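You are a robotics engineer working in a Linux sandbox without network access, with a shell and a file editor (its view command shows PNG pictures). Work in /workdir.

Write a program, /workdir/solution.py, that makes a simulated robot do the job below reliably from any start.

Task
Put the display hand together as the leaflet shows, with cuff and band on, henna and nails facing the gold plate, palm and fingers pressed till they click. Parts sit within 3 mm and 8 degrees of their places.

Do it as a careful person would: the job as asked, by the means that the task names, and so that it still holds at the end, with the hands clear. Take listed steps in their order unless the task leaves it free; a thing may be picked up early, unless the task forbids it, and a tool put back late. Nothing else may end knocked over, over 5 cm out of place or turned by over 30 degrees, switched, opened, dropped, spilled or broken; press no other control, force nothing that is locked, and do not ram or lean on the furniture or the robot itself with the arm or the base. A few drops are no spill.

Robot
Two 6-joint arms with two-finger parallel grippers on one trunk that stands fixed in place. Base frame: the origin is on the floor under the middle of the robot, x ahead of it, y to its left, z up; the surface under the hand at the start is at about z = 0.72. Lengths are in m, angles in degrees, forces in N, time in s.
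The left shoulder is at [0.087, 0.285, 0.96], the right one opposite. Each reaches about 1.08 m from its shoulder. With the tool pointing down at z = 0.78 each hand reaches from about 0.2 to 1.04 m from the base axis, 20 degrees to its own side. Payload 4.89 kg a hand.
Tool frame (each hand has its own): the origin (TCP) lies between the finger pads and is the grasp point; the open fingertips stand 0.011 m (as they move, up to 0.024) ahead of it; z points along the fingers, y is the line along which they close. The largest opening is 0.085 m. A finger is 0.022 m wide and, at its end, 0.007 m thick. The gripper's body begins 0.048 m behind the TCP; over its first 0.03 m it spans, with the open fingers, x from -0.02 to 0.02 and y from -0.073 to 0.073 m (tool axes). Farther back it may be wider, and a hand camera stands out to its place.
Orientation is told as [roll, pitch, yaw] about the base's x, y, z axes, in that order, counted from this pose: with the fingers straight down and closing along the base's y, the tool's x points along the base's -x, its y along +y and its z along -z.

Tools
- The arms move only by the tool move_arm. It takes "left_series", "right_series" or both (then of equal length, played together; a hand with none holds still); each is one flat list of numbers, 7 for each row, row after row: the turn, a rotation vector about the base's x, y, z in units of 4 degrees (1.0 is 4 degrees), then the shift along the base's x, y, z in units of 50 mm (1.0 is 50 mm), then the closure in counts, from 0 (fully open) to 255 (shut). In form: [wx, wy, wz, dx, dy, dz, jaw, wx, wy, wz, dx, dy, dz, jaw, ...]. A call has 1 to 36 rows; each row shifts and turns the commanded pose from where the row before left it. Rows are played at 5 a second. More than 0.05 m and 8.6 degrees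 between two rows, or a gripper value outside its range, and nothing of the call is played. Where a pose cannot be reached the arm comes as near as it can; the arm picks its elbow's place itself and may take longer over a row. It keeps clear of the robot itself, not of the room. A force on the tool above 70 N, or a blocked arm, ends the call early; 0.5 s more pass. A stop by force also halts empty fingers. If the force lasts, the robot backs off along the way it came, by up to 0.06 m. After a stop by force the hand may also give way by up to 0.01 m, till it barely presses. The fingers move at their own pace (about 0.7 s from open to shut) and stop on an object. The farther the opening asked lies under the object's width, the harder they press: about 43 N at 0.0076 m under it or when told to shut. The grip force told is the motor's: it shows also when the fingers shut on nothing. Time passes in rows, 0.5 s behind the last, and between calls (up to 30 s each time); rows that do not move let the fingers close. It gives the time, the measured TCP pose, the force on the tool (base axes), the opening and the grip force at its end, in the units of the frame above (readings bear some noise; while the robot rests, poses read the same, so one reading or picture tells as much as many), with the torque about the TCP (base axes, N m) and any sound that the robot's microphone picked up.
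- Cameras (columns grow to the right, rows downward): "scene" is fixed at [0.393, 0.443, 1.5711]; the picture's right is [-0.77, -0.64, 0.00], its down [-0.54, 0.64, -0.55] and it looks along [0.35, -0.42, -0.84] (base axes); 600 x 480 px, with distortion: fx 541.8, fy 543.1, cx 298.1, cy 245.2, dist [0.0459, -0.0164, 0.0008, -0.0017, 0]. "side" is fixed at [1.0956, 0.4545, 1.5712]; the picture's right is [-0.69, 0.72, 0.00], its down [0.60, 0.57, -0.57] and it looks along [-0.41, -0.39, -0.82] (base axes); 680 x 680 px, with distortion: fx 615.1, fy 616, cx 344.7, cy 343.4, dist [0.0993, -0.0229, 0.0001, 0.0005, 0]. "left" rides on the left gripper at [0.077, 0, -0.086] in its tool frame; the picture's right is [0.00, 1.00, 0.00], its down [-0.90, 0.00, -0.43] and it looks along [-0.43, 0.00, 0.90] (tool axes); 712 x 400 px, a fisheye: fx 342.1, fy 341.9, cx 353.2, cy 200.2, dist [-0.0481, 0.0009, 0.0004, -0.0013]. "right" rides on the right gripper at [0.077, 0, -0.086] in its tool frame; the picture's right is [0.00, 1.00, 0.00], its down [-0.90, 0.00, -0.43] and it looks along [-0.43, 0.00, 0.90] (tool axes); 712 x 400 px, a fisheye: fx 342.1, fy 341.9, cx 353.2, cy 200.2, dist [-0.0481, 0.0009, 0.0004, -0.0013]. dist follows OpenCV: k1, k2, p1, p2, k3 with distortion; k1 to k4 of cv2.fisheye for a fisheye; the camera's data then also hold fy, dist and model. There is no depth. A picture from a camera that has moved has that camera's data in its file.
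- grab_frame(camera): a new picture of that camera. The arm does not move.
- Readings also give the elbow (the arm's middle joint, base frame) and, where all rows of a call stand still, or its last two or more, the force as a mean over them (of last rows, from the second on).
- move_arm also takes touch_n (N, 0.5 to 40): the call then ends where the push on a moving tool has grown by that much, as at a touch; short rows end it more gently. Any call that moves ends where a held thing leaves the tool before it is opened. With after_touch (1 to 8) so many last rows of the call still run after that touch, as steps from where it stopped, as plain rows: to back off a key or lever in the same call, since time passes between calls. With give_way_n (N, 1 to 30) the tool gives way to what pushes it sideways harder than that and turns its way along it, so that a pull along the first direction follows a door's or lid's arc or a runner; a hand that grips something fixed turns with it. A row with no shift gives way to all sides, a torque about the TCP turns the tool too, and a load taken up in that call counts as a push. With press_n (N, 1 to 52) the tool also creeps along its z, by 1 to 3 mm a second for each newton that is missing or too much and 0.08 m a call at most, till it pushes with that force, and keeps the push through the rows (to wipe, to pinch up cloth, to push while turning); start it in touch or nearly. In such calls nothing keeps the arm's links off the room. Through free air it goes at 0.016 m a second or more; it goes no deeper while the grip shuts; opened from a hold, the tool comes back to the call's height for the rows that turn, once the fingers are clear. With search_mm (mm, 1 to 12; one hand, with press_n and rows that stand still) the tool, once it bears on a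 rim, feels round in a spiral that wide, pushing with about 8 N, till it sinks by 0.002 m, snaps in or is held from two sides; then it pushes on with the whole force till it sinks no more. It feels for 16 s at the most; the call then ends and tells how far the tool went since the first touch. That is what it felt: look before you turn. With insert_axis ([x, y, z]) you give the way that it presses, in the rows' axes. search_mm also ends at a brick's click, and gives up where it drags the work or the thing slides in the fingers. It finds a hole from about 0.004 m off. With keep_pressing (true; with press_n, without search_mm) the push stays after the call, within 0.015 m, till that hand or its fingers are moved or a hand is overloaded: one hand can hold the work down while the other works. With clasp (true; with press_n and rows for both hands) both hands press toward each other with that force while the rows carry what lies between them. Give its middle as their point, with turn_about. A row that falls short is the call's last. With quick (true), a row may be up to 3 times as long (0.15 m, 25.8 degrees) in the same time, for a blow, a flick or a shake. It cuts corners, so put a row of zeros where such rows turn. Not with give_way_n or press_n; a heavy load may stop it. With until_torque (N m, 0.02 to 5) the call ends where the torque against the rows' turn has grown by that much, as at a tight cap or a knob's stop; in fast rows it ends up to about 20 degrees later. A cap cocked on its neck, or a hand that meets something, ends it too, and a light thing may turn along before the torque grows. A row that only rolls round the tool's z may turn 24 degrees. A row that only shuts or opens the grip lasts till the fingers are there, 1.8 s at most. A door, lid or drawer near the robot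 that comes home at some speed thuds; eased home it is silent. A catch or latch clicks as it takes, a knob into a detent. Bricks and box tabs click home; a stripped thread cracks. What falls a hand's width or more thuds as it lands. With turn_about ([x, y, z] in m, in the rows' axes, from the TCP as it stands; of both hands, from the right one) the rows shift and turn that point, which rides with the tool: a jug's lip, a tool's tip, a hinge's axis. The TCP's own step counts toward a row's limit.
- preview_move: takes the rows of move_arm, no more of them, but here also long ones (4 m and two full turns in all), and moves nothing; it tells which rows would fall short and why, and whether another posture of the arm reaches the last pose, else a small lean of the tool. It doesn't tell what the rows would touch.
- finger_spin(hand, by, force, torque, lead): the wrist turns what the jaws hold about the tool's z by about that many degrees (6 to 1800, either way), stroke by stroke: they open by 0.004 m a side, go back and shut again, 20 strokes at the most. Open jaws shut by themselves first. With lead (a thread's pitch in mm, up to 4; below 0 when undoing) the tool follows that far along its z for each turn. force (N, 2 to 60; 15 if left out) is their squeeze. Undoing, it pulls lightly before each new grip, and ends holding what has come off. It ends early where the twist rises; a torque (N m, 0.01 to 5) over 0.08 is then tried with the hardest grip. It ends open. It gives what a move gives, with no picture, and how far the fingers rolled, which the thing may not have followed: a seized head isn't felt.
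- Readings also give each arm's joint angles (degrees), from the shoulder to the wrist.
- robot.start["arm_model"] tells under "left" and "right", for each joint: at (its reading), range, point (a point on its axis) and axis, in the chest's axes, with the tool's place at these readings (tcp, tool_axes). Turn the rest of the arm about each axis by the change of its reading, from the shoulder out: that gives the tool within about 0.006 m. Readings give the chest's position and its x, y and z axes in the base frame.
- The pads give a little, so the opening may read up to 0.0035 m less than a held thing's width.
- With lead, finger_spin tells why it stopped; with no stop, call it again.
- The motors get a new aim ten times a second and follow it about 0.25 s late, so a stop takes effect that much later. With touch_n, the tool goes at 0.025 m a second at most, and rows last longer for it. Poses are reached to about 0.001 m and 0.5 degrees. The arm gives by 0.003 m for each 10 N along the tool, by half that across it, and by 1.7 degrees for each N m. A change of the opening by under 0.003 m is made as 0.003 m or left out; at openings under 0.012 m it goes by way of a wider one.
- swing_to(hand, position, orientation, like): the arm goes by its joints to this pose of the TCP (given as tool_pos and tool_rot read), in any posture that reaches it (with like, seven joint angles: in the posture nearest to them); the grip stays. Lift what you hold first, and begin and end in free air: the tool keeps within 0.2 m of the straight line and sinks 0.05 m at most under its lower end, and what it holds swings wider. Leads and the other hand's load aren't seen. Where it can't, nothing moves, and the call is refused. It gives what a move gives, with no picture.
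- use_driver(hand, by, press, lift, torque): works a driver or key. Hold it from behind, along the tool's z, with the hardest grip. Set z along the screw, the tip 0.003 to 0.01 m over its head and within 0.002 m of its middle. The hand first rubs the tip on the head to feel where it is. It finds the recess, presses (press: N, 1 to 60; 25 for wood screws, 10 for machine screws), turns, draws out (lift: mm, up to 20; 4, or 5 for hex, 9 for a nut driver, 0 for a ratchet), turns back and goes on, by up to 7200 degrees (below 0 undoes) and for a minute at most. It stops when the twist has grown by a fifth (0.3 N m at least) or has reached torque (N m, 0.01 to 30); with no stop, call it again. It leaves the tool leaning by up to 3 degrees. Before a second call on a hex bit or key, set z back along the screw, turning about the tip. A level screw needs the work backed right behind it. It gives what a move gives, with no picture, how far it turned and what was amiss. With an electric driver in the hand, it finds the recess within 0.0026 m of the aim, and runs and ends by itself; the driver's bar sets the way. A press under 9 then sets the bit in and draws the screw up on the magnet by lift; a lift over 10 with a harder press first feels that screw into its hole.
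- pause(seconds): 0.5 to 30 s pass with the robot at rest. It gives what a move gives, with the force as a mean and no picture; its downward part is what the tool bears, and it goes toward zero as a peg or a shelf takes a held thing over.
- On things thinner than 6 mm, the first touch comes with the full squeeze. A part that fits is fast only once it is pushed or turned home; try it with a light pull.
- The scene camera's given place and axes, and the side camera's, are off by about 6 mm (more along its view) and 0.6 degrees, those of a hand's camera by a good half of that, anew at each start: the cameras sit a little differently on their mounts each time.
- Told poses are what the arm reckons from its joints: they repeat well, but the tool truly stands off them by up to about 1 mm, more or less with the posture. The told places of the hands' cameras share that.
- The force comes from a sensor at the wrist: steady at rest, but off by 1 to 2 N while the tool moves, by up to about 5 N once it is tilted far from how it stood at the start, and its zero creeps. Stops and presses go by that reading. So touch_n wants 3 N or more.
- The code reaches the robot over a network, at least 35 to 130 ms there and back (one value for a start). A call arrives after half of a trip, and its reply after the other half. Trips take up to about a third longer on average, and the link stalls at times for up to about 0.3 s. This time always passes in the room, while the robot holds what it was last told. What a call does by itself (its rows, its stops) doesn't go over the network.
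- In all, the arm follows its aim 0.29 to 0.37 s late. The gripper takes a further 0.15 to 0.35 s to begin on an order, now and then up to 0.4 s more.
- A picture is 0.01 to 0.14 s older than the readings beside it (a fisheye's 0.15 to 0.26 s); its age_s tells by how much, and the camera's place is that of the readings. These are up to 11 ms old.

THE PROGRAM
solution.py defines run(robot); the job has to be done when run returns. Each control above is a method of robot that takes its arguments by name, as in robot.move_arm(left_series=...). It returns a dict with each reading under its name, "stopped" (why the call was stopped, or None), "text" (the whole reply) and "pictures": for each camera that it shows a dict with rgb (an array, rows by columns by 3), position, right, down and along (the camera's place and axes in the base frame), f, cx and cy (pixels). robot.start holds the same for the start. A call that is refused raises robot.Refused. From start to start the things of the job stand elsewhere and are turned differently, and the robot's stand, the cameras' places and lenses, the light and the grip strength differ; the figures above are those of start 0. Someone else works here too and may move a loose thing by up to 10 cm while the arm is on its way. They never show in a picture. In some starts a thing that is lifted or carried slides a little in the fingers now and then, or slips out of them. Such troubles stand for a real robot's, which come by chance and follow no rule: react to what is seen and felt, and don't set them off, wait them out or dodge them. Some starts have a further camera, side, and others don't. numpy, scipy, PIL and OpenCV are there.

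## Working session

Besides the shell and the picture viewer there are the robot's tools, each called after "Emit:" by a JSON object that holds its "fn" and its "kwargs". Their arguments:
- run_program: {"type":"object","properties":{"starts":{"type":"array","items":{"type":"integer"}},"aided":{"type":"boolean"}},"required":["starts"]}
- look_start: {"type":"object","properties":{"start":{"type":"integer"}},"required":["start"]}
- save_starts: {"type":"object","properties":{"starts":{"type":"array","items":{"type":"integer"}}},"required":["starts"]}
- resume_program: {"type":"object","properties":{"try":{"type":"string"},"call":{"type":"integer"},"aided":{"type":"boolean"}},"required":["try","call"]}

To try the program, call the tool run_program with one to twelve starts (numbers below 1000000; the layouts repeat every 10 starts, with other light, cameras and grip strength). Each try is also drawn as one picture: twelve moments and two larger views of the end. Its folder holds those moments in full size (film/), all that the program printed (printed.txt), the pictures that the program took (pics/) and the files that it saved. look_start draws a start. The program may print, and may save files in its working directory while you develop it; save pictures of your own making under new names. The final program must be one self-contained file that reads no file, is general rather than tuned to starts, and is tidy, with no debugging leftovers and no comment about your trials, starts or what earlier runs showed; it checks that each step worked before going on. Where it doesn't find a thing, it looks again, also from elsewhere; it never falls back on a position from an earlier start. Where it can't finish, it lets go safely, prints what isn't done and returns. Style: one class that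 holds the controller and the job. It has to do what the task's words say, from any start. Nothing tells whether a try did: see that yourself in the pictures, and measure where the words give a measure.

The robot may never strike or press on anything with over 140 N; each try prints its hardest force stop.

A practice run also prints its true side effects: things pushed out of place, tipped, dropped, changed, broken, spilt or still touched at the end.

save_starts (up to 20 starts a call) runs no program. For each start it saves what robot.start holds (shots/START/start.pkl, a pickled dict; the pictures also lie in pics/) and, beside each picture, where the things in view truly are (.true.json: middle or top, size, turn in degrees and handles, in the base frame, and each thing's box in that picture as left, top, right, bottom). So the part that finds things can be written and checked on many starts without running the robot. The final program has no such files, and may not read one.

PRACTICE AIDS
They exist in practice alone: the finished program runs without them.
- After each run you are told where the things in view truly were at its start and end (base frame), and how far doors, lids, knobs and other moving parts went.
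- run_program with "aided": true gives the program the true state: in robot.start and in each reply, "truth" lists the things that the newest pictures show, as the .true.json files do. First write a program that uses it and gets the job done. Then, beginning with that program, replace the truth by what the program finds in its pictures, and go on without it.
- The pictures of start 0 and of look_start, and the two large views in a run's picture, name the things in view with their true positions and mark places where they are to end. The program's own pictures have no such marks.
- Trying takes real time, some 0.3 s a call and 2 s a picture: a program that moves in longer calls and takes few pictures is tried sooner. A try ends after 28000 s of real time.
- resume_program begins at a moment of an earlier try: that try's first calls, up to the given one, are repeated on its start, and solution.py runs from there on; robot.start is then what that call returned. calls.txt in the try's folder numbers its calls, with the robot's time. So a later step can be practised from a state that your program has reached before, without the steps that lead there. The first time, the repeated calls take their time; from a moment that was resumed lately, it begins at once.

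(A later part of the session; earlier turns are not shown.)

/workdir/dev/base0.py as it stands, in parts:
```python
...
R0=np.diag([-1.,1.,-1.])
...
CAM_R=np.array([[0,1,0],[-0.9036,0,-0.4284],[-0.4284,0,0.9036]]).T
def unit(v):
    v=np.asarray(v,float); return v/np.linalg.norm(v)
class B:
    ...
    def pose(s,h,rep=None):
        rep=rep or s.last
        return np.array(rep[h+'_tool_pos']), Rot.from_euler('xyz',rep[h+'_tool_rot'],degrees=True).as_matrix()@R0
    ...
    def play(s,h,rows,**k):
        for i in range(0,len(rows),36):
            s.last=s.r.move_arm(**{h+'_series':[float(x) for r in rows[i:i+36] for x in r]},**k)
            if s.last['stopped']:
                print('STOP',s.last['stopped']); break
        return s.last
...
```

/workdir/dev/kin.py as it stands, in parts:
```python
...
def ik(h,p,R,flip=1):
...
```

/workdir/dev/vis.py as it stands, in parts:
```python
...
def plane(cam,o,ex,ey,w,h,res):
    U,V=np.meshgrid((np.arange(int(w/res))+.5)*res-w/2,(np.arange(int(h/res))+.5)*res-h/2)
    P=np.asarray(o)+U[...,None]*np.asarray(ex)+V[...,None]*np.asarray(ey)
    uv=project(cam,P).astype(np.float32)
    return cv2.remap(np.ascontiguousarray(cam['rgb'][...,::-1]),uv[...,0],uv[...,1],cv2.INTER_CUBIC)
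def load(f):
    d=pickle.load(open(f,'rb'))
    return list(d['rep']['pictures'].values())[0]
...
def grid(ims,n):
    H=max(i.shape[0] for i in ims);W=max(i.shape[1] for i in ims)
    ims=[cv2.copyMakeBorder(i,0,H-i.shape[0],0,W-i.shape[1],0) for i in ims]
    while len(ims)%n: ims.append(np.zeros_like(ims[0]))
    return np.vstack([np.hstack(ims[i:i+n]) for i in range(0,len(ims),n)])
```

View /workdir/w/c1.png

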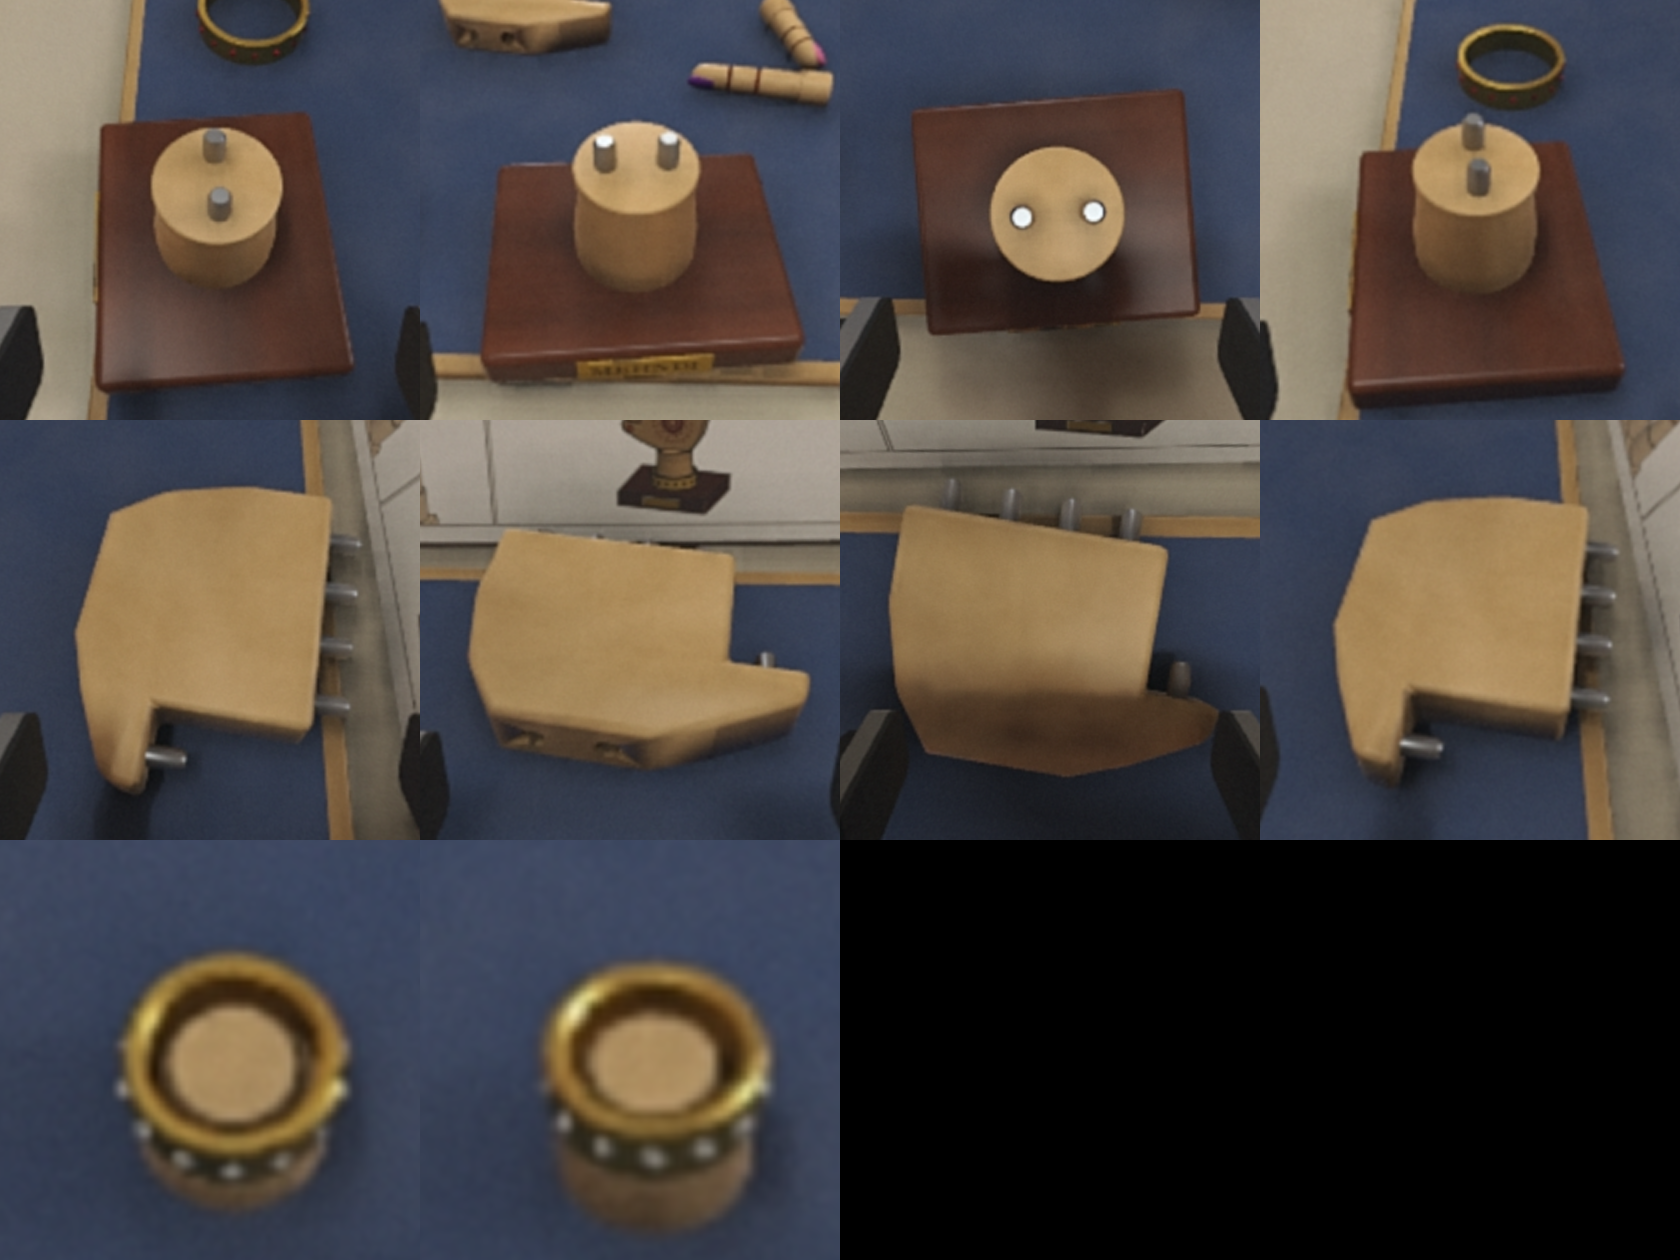

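View /workdir/w/c2.png

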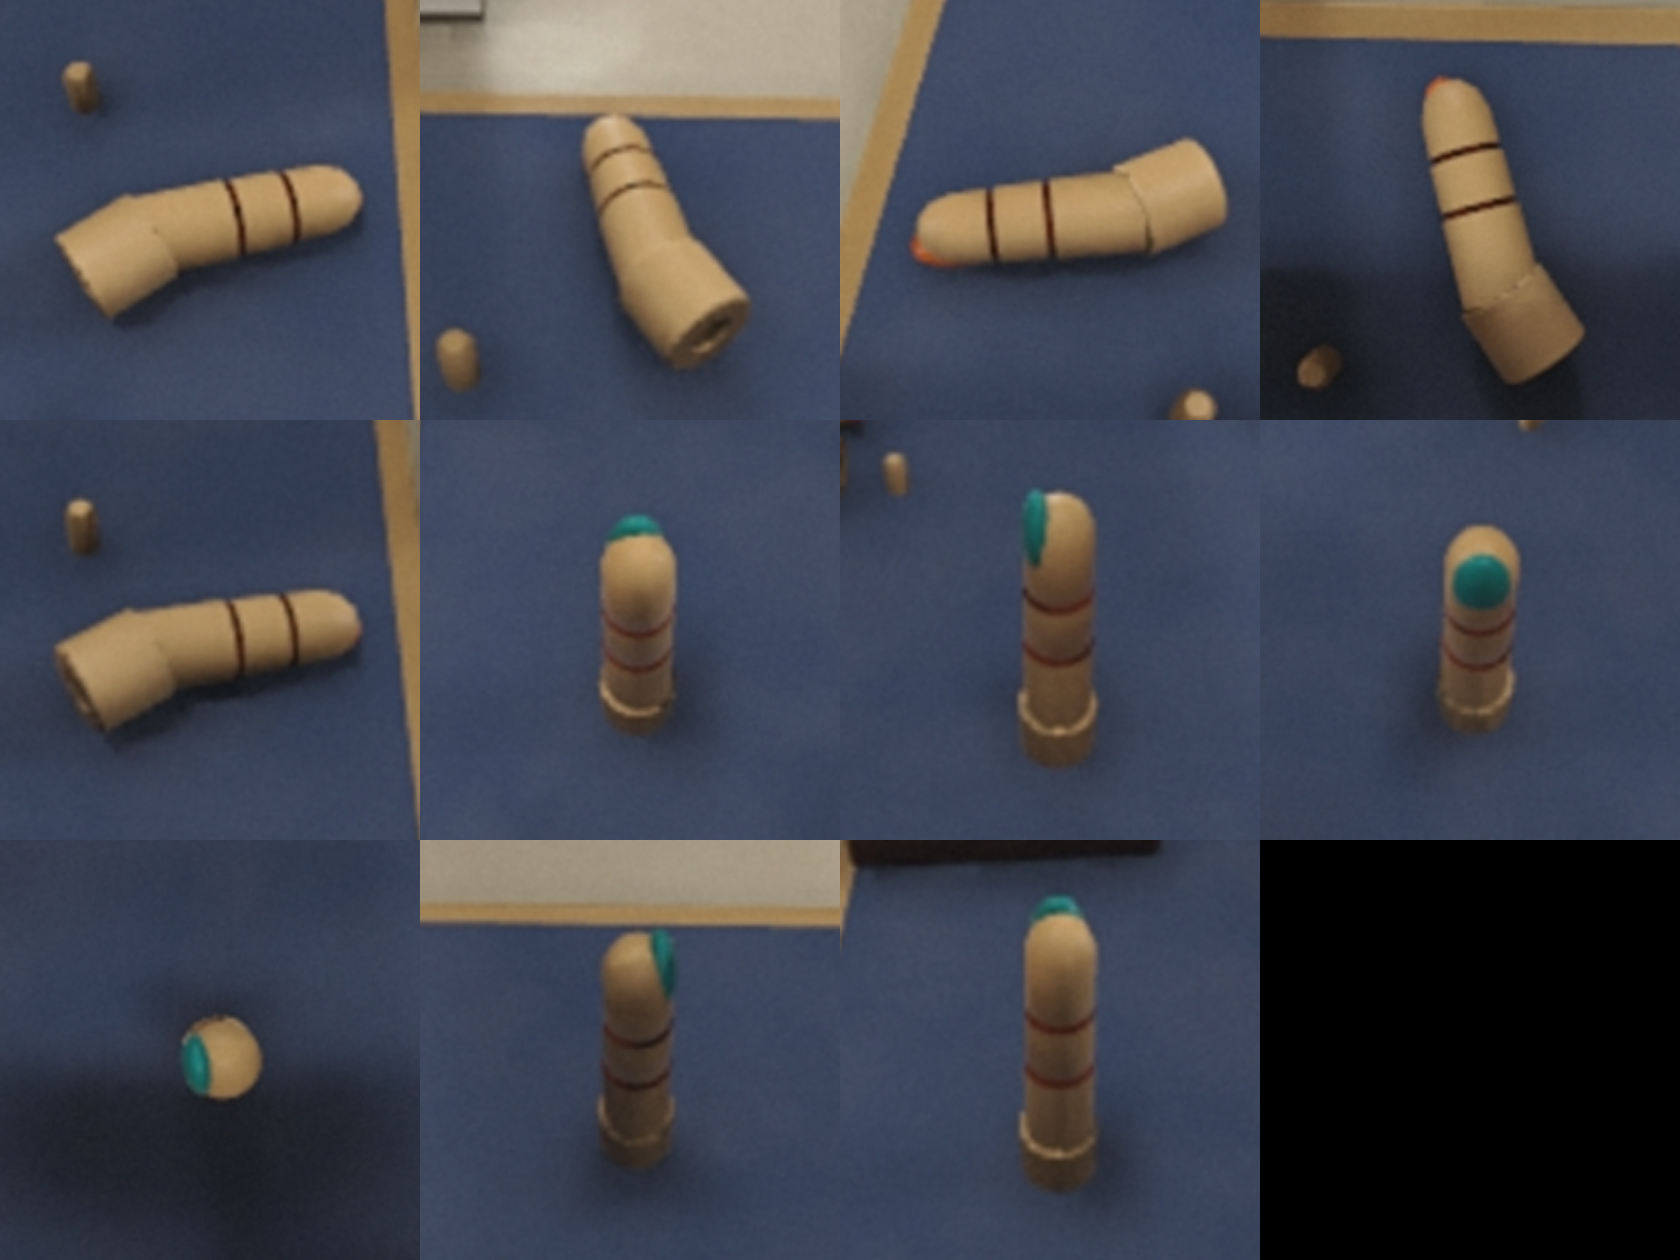

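View /workdir/w/c3.png

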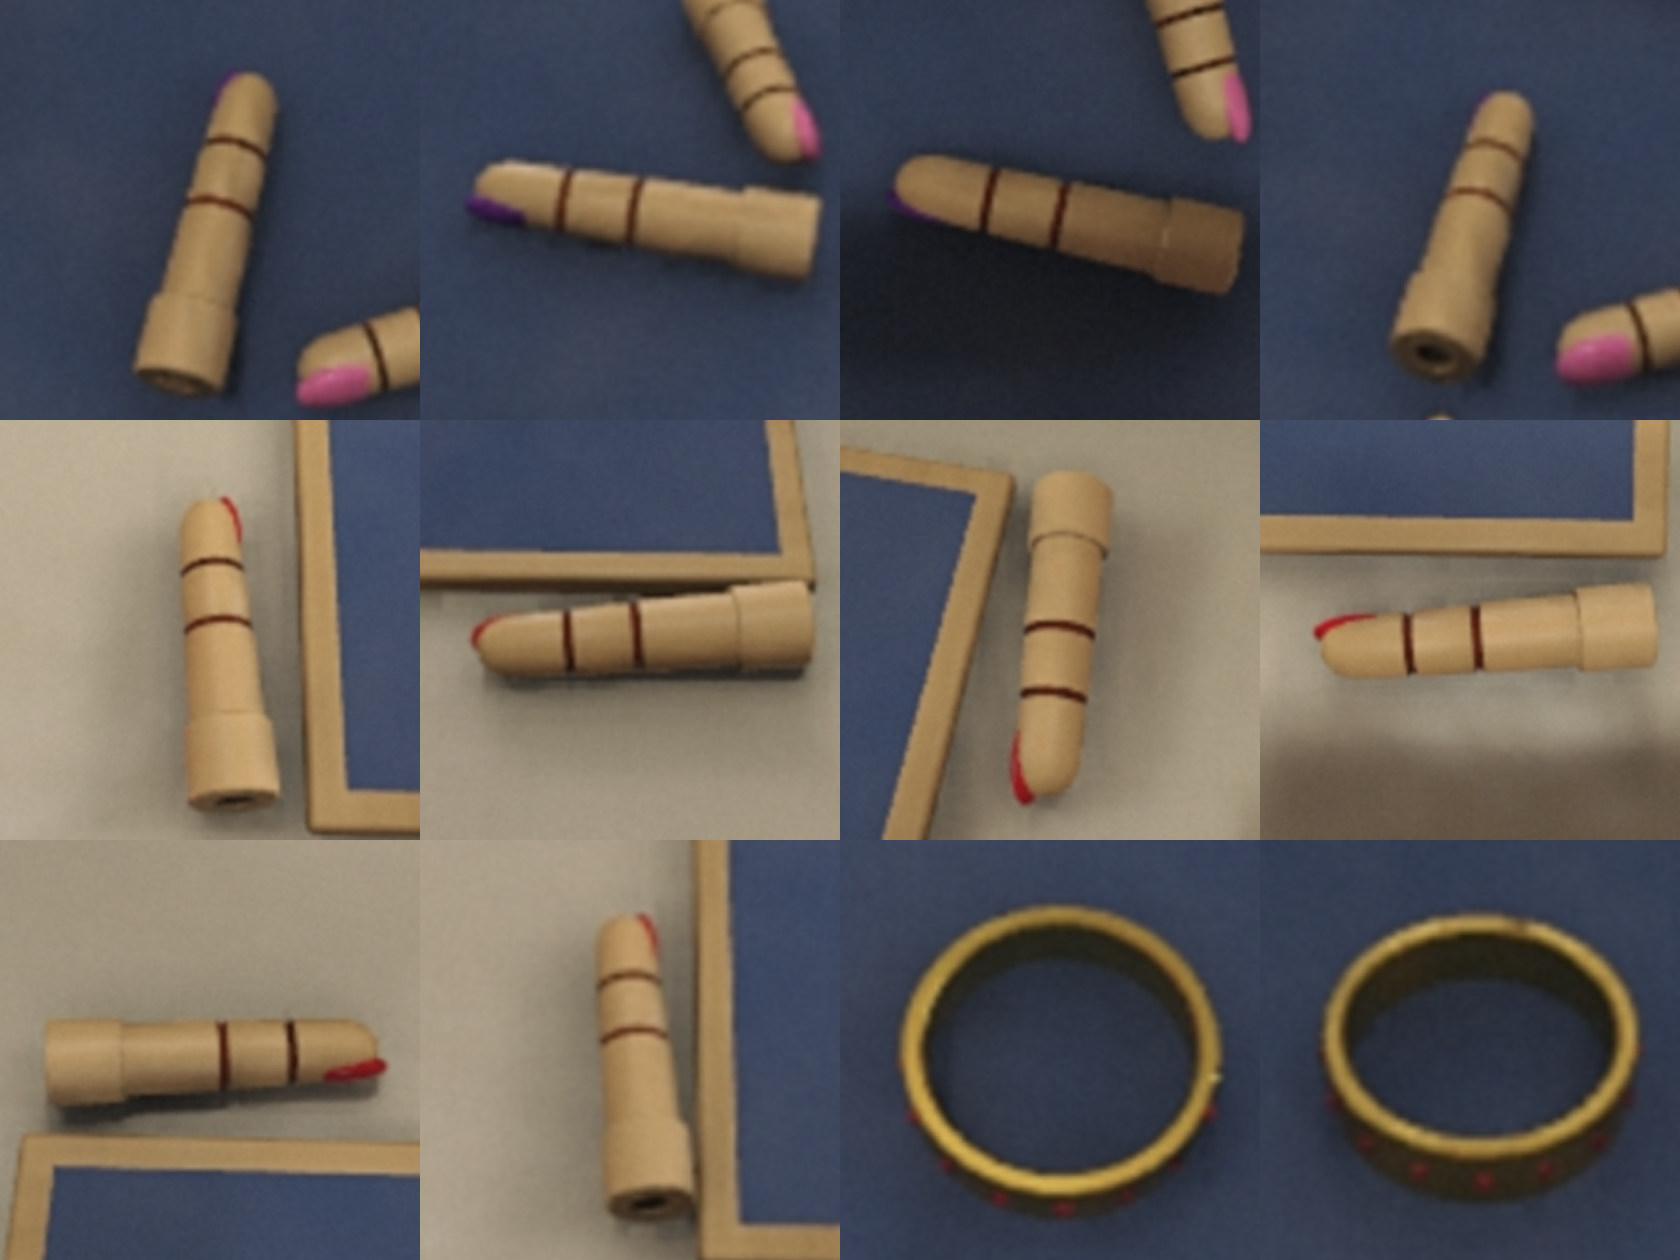

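```bash
cd /workdir/dev
cat >> vis.py <<'E'
def rays(cam,uv):
    """unit rays in camera axes"""
    uv=np.asarray(uv,float); x=(uv[...,0]-cam['cx'])/cam['f']; y=(uv[...,1]-cam['cy'])/cam['fy']
    rd=np.hypot(x,y)+1e-12; th=rd.copy(); k=cam['dist']
    for _ in range(12):
        t2=th*th; th=rd/(1+t2*(k[0]+t2*(k[1]+t2*(k[2]+t2*k[3]))))
    return np.stack([np.sin(th)*x/rd,np.sin(th)*y/rd,np.cos(th)],-1)
E
cat > /tmp/ba.py <<'E'
import sys; sys.path.insert(0,'/workdir/dev')
from vis import *
exec(open('/workdir/dev/base0.py').read())
import glob
from scipy.optimize import least_squares
np.set_printoptions(precision=3,suppress=True,linewidth=200)
V=[]
for f in glob.glob('/workdir/runs/003_start0/*.pkl'):
    d=pickle.load(open(f,'rb')); c=load(f); p,R=B.pose(None,'left',d['last'])
    V.append((d['last']['time'],f.split('/')[-1],c,p,R,d['rep']['truth']))
V.sort(key=lambda v:v[0])
T0={t['name']:t['centre'] for t in json.load(open('/workdir/shots/0/pics/000_scene.true.json'))['things']}
W=[]
for t,n,c,p,R,tr in V:
    mv=max([np.abs(np.array(x['centre'])-T0[x['name']]).max() for x in tr if x['name'] in T0]+[0])
    if mv>0.0005: break
    W.append((n,c,p,R))
print(len(W))
L=np.array([[*(R.T@(c['position']-p)*1000),*np.degrees(Rot.from_matrix(CAM_R.T@R.T@np.stack([c['right'],c['down'],c['along']],1)).as_rotvec())] for n,c,p,R in W]); print(L.mean(0),L.std(0))
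sift=cv2.SIFT_create(contrastThreshold=0.015)
F=[]
for n,c,p,R in W:
    g=cv2.cvtColor(c['rgb'],cv2.COLOR_RGB2GRAY); m=np.full(g.shape,255,np.uint8); m[245:,40:260]=0; m[245:,455:680]=0
    k,d=sift.detectAndCompute(g,m); F.append((np.array([x.pt for x in k])-0.25,d))
def campose(c,x):
    A=Rot.from_matrix(np.stack([c['right'],c['down'],c['along']],1)).as_matrix()
    return c['position']+A@x[:3]*1e-3,A@Rot.from_rotvec(np.radians(x[3:6])).as_matrix()
def epi(i,j,a,b,x,xi=None,xj=None):
    ci,cj=dict(W[i][1]),dict(W[j][1])
    if len(x)>6:
        for c in (ci,cj): c['f']+=x[6]; c['fy']+=x[6]; c['cx']+=x[7]; c['cy']+=x[8]; c['dist']=c['dist']+np.array([x[9]*.01,0,0,0])
    pi,Ri=campose(ci,x[:6]+(0 if xi is None else xi)); pj,Rj=campose(cj,x[:6]+(0 if xj is None else xj))
    u=rays(ci,a)@Ri.T; v=rays(cj,b)@Rj.T; t=unit(pj-pi)
    n1=np.cross(t,u); n2=np.cross(t,v)
    return 342*(n1*v).sum(1)/np.sqrt((n1**2).sum(1)+(n2**2).sum(1))
M=[]; bf=cv2.BFMatcher()
for i in range(len(W)):
    for j in range(i):
        m=[a for a,b in bf.knnMatch(F[i][1],F[j][1],k=2) if a.distance<0.7*b.distance]
        if len(m)<8: continue
        a=F[i][0][[x.queryIdx for x in m]]; b=F[j][0][[x.trainIdx for x in m]]
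        ok=np.abs(epi(i,j,a,b,np.zeros(6)))<10
        if ok.sum()>=8: M.append((i,j,a[ok][:60],b[ok][:60]))
print(len(M),sum(len(m[2]) for m in M))
for n in (6,10):
    fun=lambda x:np.concatenate([epi(*m,x) for m in M])
    r=least_squares(fun,np.zeros(n),loss='cauchy',f_scale=0.5); print(r.x,np.median(np.abs(fun(np.zeros(n)))),np.median(np.abs(r.fun)),np.sqrt(np.diag(np.linalg.inv(r.jac.T@r.jac)))*0.3)
pickle.dump(W,open('/tmp/W.pkl','wb'))
E
time python3 /tmp/ba.py
```

```text
9
[ 76.145   1.019 -85.801  -0.211  -0.005  -0.027] [0.105 0.149 0.135 0.03  0.069 0.038]
26 917
[-2.792 -2.673 -3.916 -0.412  0.345  0.063] 0.9010953420741264 0.2899711345884954 [0.225 0.134 0.319 0.02  0.023 0.022]
[-2.951 -2.87  -2.074 -0.562  0.583  0.089 -1.438  1.278  0.247  0.147] 0.9010953420741264 0.27686473590091437 [0.201 0.229 0.601 0.076 0.124 0.029 0.436 0.633 0.509 0.065]
real	0m3.792s
user	0m5.163s
sys	0m0.293s
```

```bash
cd /workdir/dev && cat >> vis.py <<'E'
from scipy.spatial.transform import Rotation as Rot
def fixcam(c,x):
    c=dict(c); x=np.asarray(x,float)
    A=Rot.from_matrix(np.stack([c['right'],c['down'],c['along']],1)).as_matrix()
    c['position']=c['position']+A@x[:3]*1e-3; A=A@Rot.from_rotvec(np.radians(x[3:6])).as_matrix()
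    c['right'],c['down'],c['along']=A.T
    return c
def gridlines(im,res,step=0.01):
    H,W=im.shape[:2]; o=im.copy()
    for k in range(-20,21):
        x=int(round(W/2-.5+k*step/res)); y=int(round(H/2-.5+k*step/res))
        col=(0,255,255) if k==0 else (255,255,255)
        cv2.line(o,(x,0),(x,H),col,1); cv2.line(o,(0,y),(W,y),col,1)
    return cv2.addWeighted(im,0.75,o,0.25,0)
E
cat > /tmp/v.py <<'E'
import sys; sys.path.insert(0,'/workdir/dev')
from vis import *
X=[-2.792,-2.673,-3.916,-0.412,0.345,0.063]
ims=[]
for z in (0.751,0.739):
  for k in (0,3):
    f=f'/workdir/runs/003_start0/palm_{k}.pkl'; d=pickle.load(open(f,'rb')); t=[t for t in d['rep']['truth'] if 'palm' in t['name']][0]; print(t['centre'],t['yaw'])
    a=np.radians(t['yaw']); ex=np.array([np.cos(a),np.sin(a),0]); ey=np.array([-np.sin(a),np.cos(a),0])
    ims.append(gridlines(plane(fixcam(load(f),X),[*t['centre'][:2],z],ex,ey,0.13,0.1,0.0002),0.0002))
cv2.imwrite('/workdir/w/a.png',grid(ims,2))
E
python3 /tmp/v.py
```

```text
[0.848, -0.078, 0.739] -10.0
[0.848, -0.078, 0.739] -10.0
[0.848, -0.078, 0.739] -10.0
[0.848, -0.078, 0.739] -10.0
```

View /workdir/w/a.png

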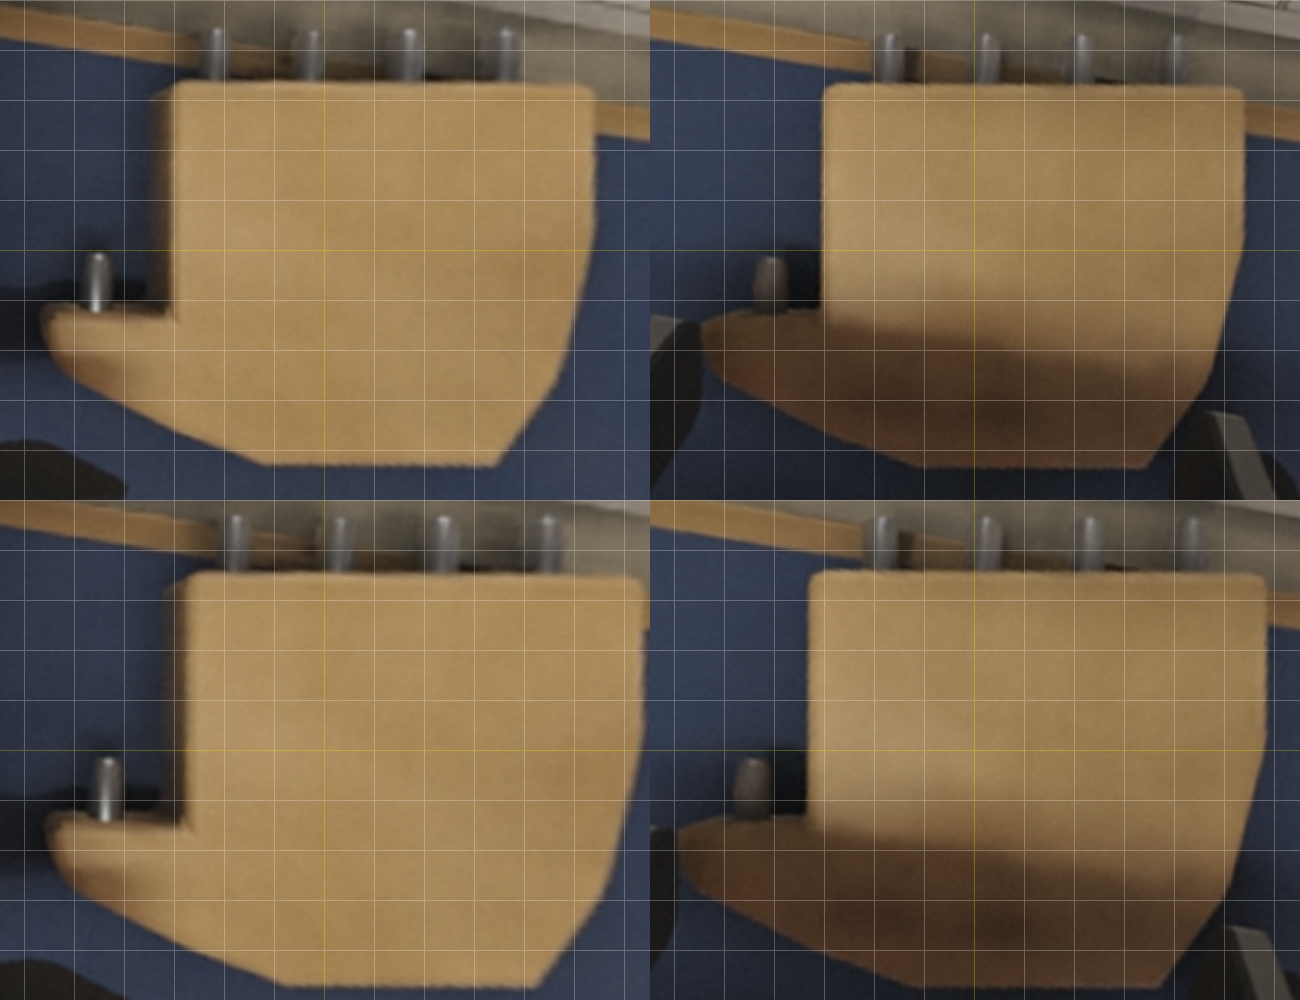

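```bash
cd /workdir/dev
cat > /tmp/v.py <<'E'
import sys; sys.path.insert(0,'/workdir/dev')
from vis import *
ims=[]
for s,n in ((4,'scene'),(6,'side')):
    d=pickle.load(open(f'/workdir/shots/{s}/start.pkl','rb'))
    ims.append(gridlines(plane(d['pictures'][n],[0.7,0.1,0.72],[0,-1,0],[-1,0,0],1.2,1.5,0.002),0.002,0.1))
cv2.imwrite('/workdir/w/a.png',grid(ims,2))
E
python3 /tmp/v.py
cat > base1.py <<'E'
def Rz(a): return Rot.from_euler('z',a,degrees=True).as_matrix()
def rotv(v,a): return Rot.from_rotvec(unit(v)*np.radians(a)).as_matrix()
def tool(z,x):
    z=unit(z); x=unit(np.asarray(x,float)-z*np.dot(x,z)); return np.stack([x,np.cross(z,x),z],1)
MIR=np.diag([1.,-1,1])
def wrist_R(h,p,ph,q6,q7):
    if h=='right': return MIR@wrist_R('left',MIR@p,ph,q6,q7)@MIR
    ph,q6,q7=np.radians([ph,q6,q7]); d=p[:2]-[0.06,0.42]
    psi=np.arctan2(d[1],d[0])+np.arcsin(np.clip((0.134+0.242*np.cos(q6))/np.hypot(*d),-1,1))
    f=np.array([np.cos(psi),np.sin(psi),0]); l=np.array([-np.sin(psi),np.cos(psi),0]); z=np.array([0,0,1.])
    a=np.cos(ph)*f-np.sin(ph)*z; n=np.cos(ph)*z+np.sin(ph)*f
    tz=-n*np.sin(q6)-l*np.cos(q6); tx=-a*np.cos(q7)+np.cross(tz,a)*np.sin(q7)
    return np.stack([tx,np.cross(tz,tx),tz],1)
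class C(B):
    def go(s,h,p,R=None,jaw=None):
        p=np.asarray(p,float); p0,Ra=s.pose(h)
        if R is None: R=Ra
        if jaw is not None: s.jaw[h]=jaw
        qa=np.array(s.last[h+'_joint angles']); qb=ik(h,p,R)
        assert qb is not None and abs(qb[6])<175,(h,p,qb)
        wa,wb=[np.array([q[1]+q[3]-q[4],q[5],q[6]]) for q in (qa,qb)]
        n=int(max(np.linalg.norm(p-p0)/0.04,(np.abs(wb-wa).sum()+abs(qa[0]-qb[0]))/8))+1
        rows=[]; Rp=Ra
        for i in range(1,n+1):
            Rn=wrist_R(h,p0+(p-p0)*i/n,*(wa+(wb-wa)*i/n)) if i<n else R
            rows.append([*(np.degrees(Rot.from_matrix(Rn@Rp.T).as_rotvec())/4),*((p-p0)/n/0.05),s.jaw[h]]); Rp=Rn
        r=s.play(h,rows+[[0]*6+[s.jaw[h]]]*2); s.say(h,'go',p); return r
    def say(s,h,tag,p=None):
        r=s.last; q,_=s.pose(h)
        extra={k:v for k,v in r.items() if not k.startswith(('left','right','chest','text','time','truth','pict','arm_model')) and v}
        print(tag,h,q,'' if p is None else np.round((q-p)*1000,1),r[h+'_tool_rot'],'F',r[h+'_ft_force'],'w',r[h+'_gripper_width'],r[h+'_gripper_force'],'t',r['time'],extra)
    def move(s,h,p,R=None,jaw=None,step=0.02,turn=8,tag='mv',**k):
        rows=s.rows(h,p,R,jaw,step,turn)
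        r=s.play(h,rows+([] if k else [[0]*6+[s.jaw[h]]]*2),**k); s.say(h,tag,p); return r
    def rel(s,h,d,**k): return s.move(h,s.pose(h)[0]+d,**k)
    def grip(s,h,jaw):
        s.jaw[h]=jaw; s.play(h,[[0]*6+[jaw]]*3); s.say(h,'grip%d'%jaw)
    def truth(s,*cams):
        if not hasattr(s,'T'):
            s.T={}; s.addtruth(s.r.start.get('truth',[]))
        for c in cams: s.addtruth(s.r.grab_frame(camera=c)['truth'])
        return s.T
    def addtruth(s,tr):
        for t in tr:
            s.T[t['name'].split()[1] if t['name'].startswith('wooden') else t['name'].split()[-1]]=(np.array(t['centre']),t['yaw'],t['tilt'])
E
cat > e3.py <<'E'
def run(robot):
    b=C(robot); h='left'; T=b.truth()
    b.go('right',[0.4,-0.35,1.1])
    for j in (40,80,120,160,200,230,255,0): b.grip(h,j)
    c,yaw,_=T['stand']
    R=Rz(0)@R0
    b.go(h,[c[0],c[1],0.88],R); b.move(h,[c[0],c[1],0.785]); b.grip(h,255); b.rel(h,[0,0,0.1])
    site=np.array([0.42,0.29])
    R=Rz((90-yaw+180)%360-180)@R0
    b.go(h,[*site,0.885],R); b.move(h,[*site,0.785]); b.move(h,[*site,0.77],step=0.002,touch_n=5); b.grip(h,0); b.rel(h,[0,0,0.1])
    c,yaw,_=T['cuff']
    R=rotv([0,1,0],-15)@R0
    b.go(h,[c[0],c[1],0.88],R); b.move(h,c+[0,0,0.002]-R[:,2]*0.016); b.grip(h,255); b.rel(h,[0,0,0.12])
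    b.go(h,np.array([*site,0.85])-R[:,2]*0.016,R); b.move(h,np.array([*site,0.75])-R[:,2]*0.016,step=0.005,touch_n=5); b.grip(h,0); b.rel(h,[0,0,0.1])
    print(b.truth('side'))
    # drag the palm
    c,yaw,_=T['palm']
    R=Rz(-30)@rotv([0,1,0],-40)@R0
    b.go(h,c+[0,0,0.12]-R[:,2]*0.022,R,jaw=170); b.rel(h,[0,0,-0.085]); b.rel(h,[0,0,-0.03],step=0.002,touch_n=4)
    b.rel(h,[-0.01,0.03,0],step=0.005); b.rel(h,[0,0,0.05]); T=b.truth('left','side'); print(T['palm'],T['board'])
    c=T['palm'][0]
    b.go(h,c+[0,0,0.035]-R[:,2]*0.022,R); b.rel(h,[0,0,-0.03],step=0.002,touch_n=12)
    b.rel(h,[-0.01,0.03,0],step=0.005); b.rel(h,[0,0,0.05]); T=b.truth('left','side'); print(T['palm'],T['board'])
    # drag the board
    for f in (10,25):
        b.go(h,[0.77,0.07,0.8],R0,jaw=100); b.rel(h,[0,0,-0.04]); b.rel(h,[0,0,-0.04],step=0.002,touch_n=f)
        b.rel(h,[-0.01,0.02,0],step=0.005); b.rel(h,[0,0,0.05]); T=b.truth('left','side'); print(T['palm'],T['board'])
    b.go(h,[0.6,0.3,1.0],R0,jaw=0)
E
cd .. && cat dev/base0.py dev/kin.py dev/base1.py dev/e3.py > solution.py
```

```text
(no output)
```

View /workdir/w/a.png

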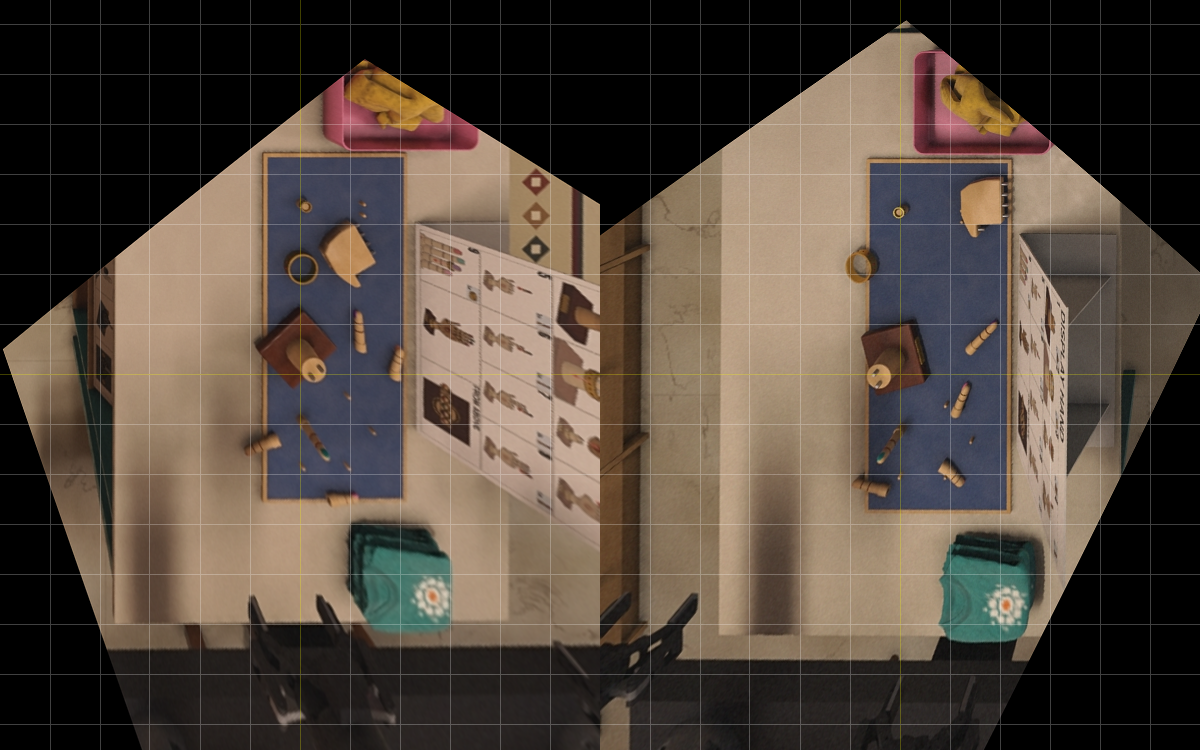

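Emit:
{"fn": "run_program", "kwargs": {"starts": [0], "aided": true}}

```text
start 0: the program crashed; ended at 75 s after 33 calls; force stops 0; side effects: none; picture: runs/004_start0/film.png
truly, at the start (base frame, m): wrist stand middle [0.783, 0.119, 0.766], turned -176.0 degrees; jewelled cuff middle [0.918, 0.098, 0.735], turned -157.0 degrees; wedding band middle [1.041, 0.09, 0.741], turned 179.0 degrees; wooden palm middle [0.848, -0.078, 0.739], turned -10.0 degrees; wooden thumb middle [0.557, -0.072, 0.736], turned 34.0 degrees; wooden index finger middle [0.485, 0.195, 0.728], turned 99.0 degrees; wooden middle finger middle [0.612, 0.096, 0.768], turned 99.0 degrees; wooden ring finger middle [0.715, 0.0, 0.735], turned 73.0 degrees; wooden little finger middle [0.687, -0.045, 0.735], turned 22.0 degrees; display hand leaflet middle [0.808, -0.237, 0.853], turned -179.0 degrees; blue felt board middle [0.79, 0.024, 0.731], turned 179.0 degrees; teal pile middle [0.321, -0.088, 0.77], turned 0.0 degrees
truly, at the end (base frame, m): wrist stand middle [0.42, 0.292, 0.759], turned 90.0 degrees; jewelled cuff middle [0.42, 0.29, 0.748], turned -157.0 degrees; wedding band middle [1.041, 0.09, 0.741], turned 179.0 degrees; wooden palm middle [0.848, -0.078, 0.739], turned -10.0 degrees; wooden thumb middle [0.557, -0.072, 0.736], turned 34.0 degrees; wooden index finger middle [0.485, 0.195, 0.728], turned 99.0 degrees; wooden middle finger middle [0.612, 0.096, 0.768], turned 99.0 degrees; wooden ring finger middle [0.715, 0.0, 0.735], turned 73.0 degrees; wooden little finger middle [0.687, -0.045, 0.735], turned 22.0 degrees; blue felt board middle [0.79, 0.024, 0.731], turned 179.0 degrees; display hand leaflet middle [0.808, -0.237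, 0.853], turned -179.0 degrees; teal pile middle [0.321, -0.088, 0.77], turned 0.0 degrees; pink washing basket middle [1.26, -0.085, 0.75], turned 0.0 degrees; folded baby t-shirt middle [0.323, -0.081, 0.75], turned 1.0 degrees; yellow baby t-shirt middle [1.265, -0.08, 0.756], its own corners (two of the hem, then the upper outer ends) [[1.285, -0.113, 0.731], [1.221, -0.128, 0.726], [1.205, -0.121, 0.725], [1.315, -0.014, 0.725]], the middle of its top edge [1.229, -0.091, 0.758], 21% lying open
72,  0.736]), 34.0, 89), 'index': (array([0.485, 0.195, 0.728]), 99.0, 92), 'middle': (array([0.612, 0.096, 0.768]), 99.0, 0), 'ring': (array([0.715, 0.   , 0.735]), 73.0, 92), 'little': (array([ 0.687, -0.045,  0.735]), 22.0, 93), 'leaflet': (array([ 0.808, -0.237,  0.853]), -179.0, 0), 'board': (array([0.79 , 0.024, 0.731]), 179.0, 0), 'pile': (array([ 0.321, -0.088,  0.77 ]), 0.0, 0), 't-shirt': (array([ 0.321, -0.085,  0.73 ]), -1.0, 0)}
go left [ 0.8357 -0.0715  0.8759] [-0.1 -0.6  0. ] [-0.3, -40.0, -29.6] F [0.1, -0.5, 0.6] w 0.0289 0.0 t 66.1 {}
mv left [ 0.8357 -0.0712  0.791 ] [0.  0.3 0.1] [-0.3, -40.0, -29.6] F [0.4, 0.1, 1.3] w 0.0289 0.0 t 68.2 {}
STOP stopped in row 11 (left hand): the force on the tool changed by as much as was asked; the commanded pose now lies on the row's line, as far along as the tool got
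mv left [ 0.8358 -0.0711  0.7761] [ 0.1  0.1 15.1] [-0.3, -40.0, -29.6] F [0.9, -0.5, 1.3] w 0.0289 0.1 t 71.0 {'stopped': "stopped in row 11 (left hand): the force on the tool changed by as much as was asked; the commanded pose now lies on the row's line, as far along as the tool got", 'stopped in row 11 (left hand)': "the force on the tool changed by as much as was asked; the commanded pose now lies on the row's line, as far along as the tool got"}
mv left [ 0.8258 -0.0412  0.7761] [ 0.  -0.1  0. ] [-0.4, -40.0, -29.6] F [0.2, -1.6, 1.1] w 0.0289 0.1 t 73.5 {}
mv left [ 0.8259 -0.041   0.8258] [ 0.1  0.2 -0.3] [-0.3, -40.0, -29.6] F [0.3, -0.6, 0.8] w 0.0289 0.2 t 75.1 {}
Traceback (most recent call last):
  File "solution.py", line 136, in run
    b.rel(h,[-0.01,0.03,0],step=0.005); b.rel(h,[0,0,0.05]); T=b.truth('left','side'); print(T['palm'],T['board'])
                                                               ~~~~~~~^^^^^^^^^^^^^^^
  File "solution.py", line 112, in truth
    for c in cams: s.addtruth(s.r.grab_frame(camera=c)['truth'])
                   ~~~~~~~~~~^^^^^^^^^^^^^^^^^^^^^^^^^^^^^^^^^^^
  File "solution.py", line 116, in addtruth
    s.T[t['name'].split()[1] if t['name'].startswith('wooden') else t['name'].split()[-1]]=(np.array(t['centre']),t['yaw'],t['tilt'])
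                                                                                                                  ~^^^^^^^
KeyError: 'yaw'
```

```bash
cd /workdir && cut -c1-170 runs/004_start0/printed.txt | head -30; sed -i "s/,t\['yaw'\],t\['tilt'\])/,t.get('yaw'),t.get('tilt'))/; s/'pict','arm_model'/'pict','arm_model','stopped'/" dev/base1.py && sed -i "s/print('STOP',s.last\['stopped'\])/print('STOP',s.last['stopped'][:200])/" dev/base0.py && python3 - <<'E'
s=open('/workdir/dev/e3.py').read()
a=s.index("    b.go('right'"); b=s.index("    # drag the palm")
s=s[:a]+"    T=b.truth('side','left')\n"+s[b:].replace('touch_n=12','touch_n=16').replace('touch_n=4','touch_n=8')
open('/workdir/dev/e4.py','w').write(s)
E
cat dev/base0.py dev/kin.py dev/base1.py dev/e4.py > solution.py; tail -3 runs/004_start0/calls.txt
```

```text
go right [ 0.3999 -0.3498  1.099 ] [-0.1  0.2 -1. ] [0.1, -0.1, 0.1] F [-0.2, 0.3, 0.2] w 0.0851 0.1 t 2.5 {}
grip40 left [0.6517 0.4001 1.0194]  [0.0, 0.0, -0.1] F [-0.9, -0.5, 0.1] w 0.0725 0.1 t 4.1 {}
grip80 left [0.6517 0.4001 1.0194]  [0.0, 0.0, -0.1] F [-1.0, -0.6, 0.3] w 0.0585 0.0 t 6.0 {}
grip120 left [0.6517 0.4001 1.0194]  [0.0, 0.0, -0.1] F [-1.0, -0.6, 0.3] w 0.0451 0.0 t 7.7 {}
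grip160 left [0.6517 0.4001 1.0194]  [0.0, 0.0, -0.1] F [-0.9, -0.2, 0.2] w 0.0311 0.1 t 9.4 {}
grip200 left [0.6517 0.4001 1.0194]  [0.0, 0.0, -0.1] F [-1.1, -0.7, 0.3] w 0.0185 0.1 t 10.9 {}
grip230 left [0.6517 0.4001 1.0194]  [0.0, 0.0, -0.1] F [-1.1, -0.6, 0.0] w 0.0089 0.1 t 12.5 {}
grip255 left [0.6517 0.4001 1.0194]  [0.0, 0.0, -0.1] F [-1.1, -0.5, 0.2] w 0.0 34.4 t 14.2 {}
grip0 left [0.6517 0.4001 1.0194]  [0.0, 0.0, -0.1] F [-1.1, -0.4, 0.4] w 0.0851 0.0 t 16.5 {}
go left [0.7826 0.1194 0.8793] [-0.4  0.4 -0.7] [0.3, -0.1, 0.2] F [-0.5, -0.1, -0.3] w 0.0851 0.0 t 19.4 {}
mv left [0.7837 0.1187 0.7857] [ 0.7 -0.3  0.7] [0.2, -0.1, 0.2] F [-0.2, 0.9, 0.6] w 0.0851 0.1 t 21.4 {}
grip255 left [0.7836 0.1186 0.7856]  [0.0, 0.0, 0.1] F [-1.2, 0.6, 1.8] w 0.0466 42.8 t 23.5 {}
mv left [0.7833 0.1192 0.8848] [-0.3  0.6 -0.8] [0.1, 0.0, 0.2] F [-0.4, 0.2, -9.4] w 0.0466 42.6 t 25.6 {}
go left [0.42   0.2899 0.8852] [ 0.  -0.1  0.2] [0.1, 0.0, -94.0] F [-0.2, 0.0, -9.7] w 0.0466 42.4 t 29.9 {}
mv left [0.4197 0.2903 0.7851] [-0.3  0.3  0.1] [0.1, 0.0, -94.0] F [-0.2, 0.1, -9.0] w 0.0466 42.5 t 32.1 {}
STOP stopped in row 6 (left hand): the force on the tool changed by as much as was asked; the commanded pose now lies on the row's line, as far along as the tool got
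mv left [0.4199 0.2906 0.7784] [-0.1  0.6  8.4] [0.1, 0.0, -94.0] F [0.5, 0.1, -9.2] w 0.0466 43.2 t 33.9 {'stopped': "stopped in row 6 (left hand): the force on the tool
grip0 left [0.42   0.2906 0.7784]  [0.1, 0.0, -94.0] F [0.1, -0.3, 0.5] w 0.0851 0.0 t 35.7 {}
mv left [0.4199 0.29   0.8786] [-0.1 -0.6  0.2] [0.1, 0.0, -94.0] F [0.0, 0.3, -0.8] w 0.0851 0.0 t 37.8 {}
go left [0.9189 0.0974 0.8802] [ 0.9 -0.6  0.2] [-0.2, -15.0, -0.2] F [0.0, 1.0, 0.6] w 0.0851 0.2 t 42.6 {}
mv left [0.9137 0.0982 0.753 ] [-0.2  0.2  0.5] [-0.2, -15.0, -0.2] F [0.3, 0.1, 0.3] w 0.0851 0.1 t 45.1 {}
grip255 left [0.9137 0.0981 0.7533]  [-0.2, -15.0, -0.3] F [-0.5, 0.4, 0.8] w 0.0599 42.6 t 46.9 {}
mv left [0.9142 0.0982 0.873 ] [ 0.5  0.1 -0.3] [-0.2, -15.0, -0.3] F [0.0, 0.1, -0.4] w 0.0599 42.9 t 49.2 {}
go left [0.4153 0.2897 0.8656] [-0.6 -0.3  0.1] [0.2, -15.1, 0.1] F [1.0, -0.3, 0.2] w 0.0599 42.6 t 53.1 {}
STOP stopped in row 21 (left hand): the force on the tool changed by as much as was asked; the commanded pose now lies on the row's line, as far along as the tool got
mv left [0.4158 0.2901 0.7662] [-0.1  0.1  0.7] [0.2, -15.1, 0.1] F [-0.1, 1.0, 1.2] w 0.0599 42.8 t 58.3 {'stopped': "stopped in row 21 (left hand): the force on the too
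grip0 left [0.4158 0.2901 0.7662]  [0.2, -15.1, 0.1] F [-0.4, 0.9, 1.3] w 0.0847 0.1 t 60.0 {}
mv left [0.4158 0.2899 0.8667] [ 0.  -0.2  0.5] [0.2, -15.1, 0.1] F [0.3, -0.8, -0.2] w 0.0847 0.0 t 62.1 {}
{'stand': (array([0.42 , 0.292, 0.759]), 90.0, 0), 'cuff': (array([0.42 , 0.29 , 0.748]), -157.0, 0), 'band': (array([1.041, 0.09 , 0.741]), 179.0, 0), 'palm': (array([ 0
go left [ 0.8357 -0.0715  0.8759] [-0.1 -0.6  0. ] [-0.3, -40.0, -29.6] F [0.1, -0.5, 0.6] w 0.0289 0.0 t 66.1 {}
31 73.5 s move_arm
32 75.1 s move_arm
33 75.2 s grab_frame
```

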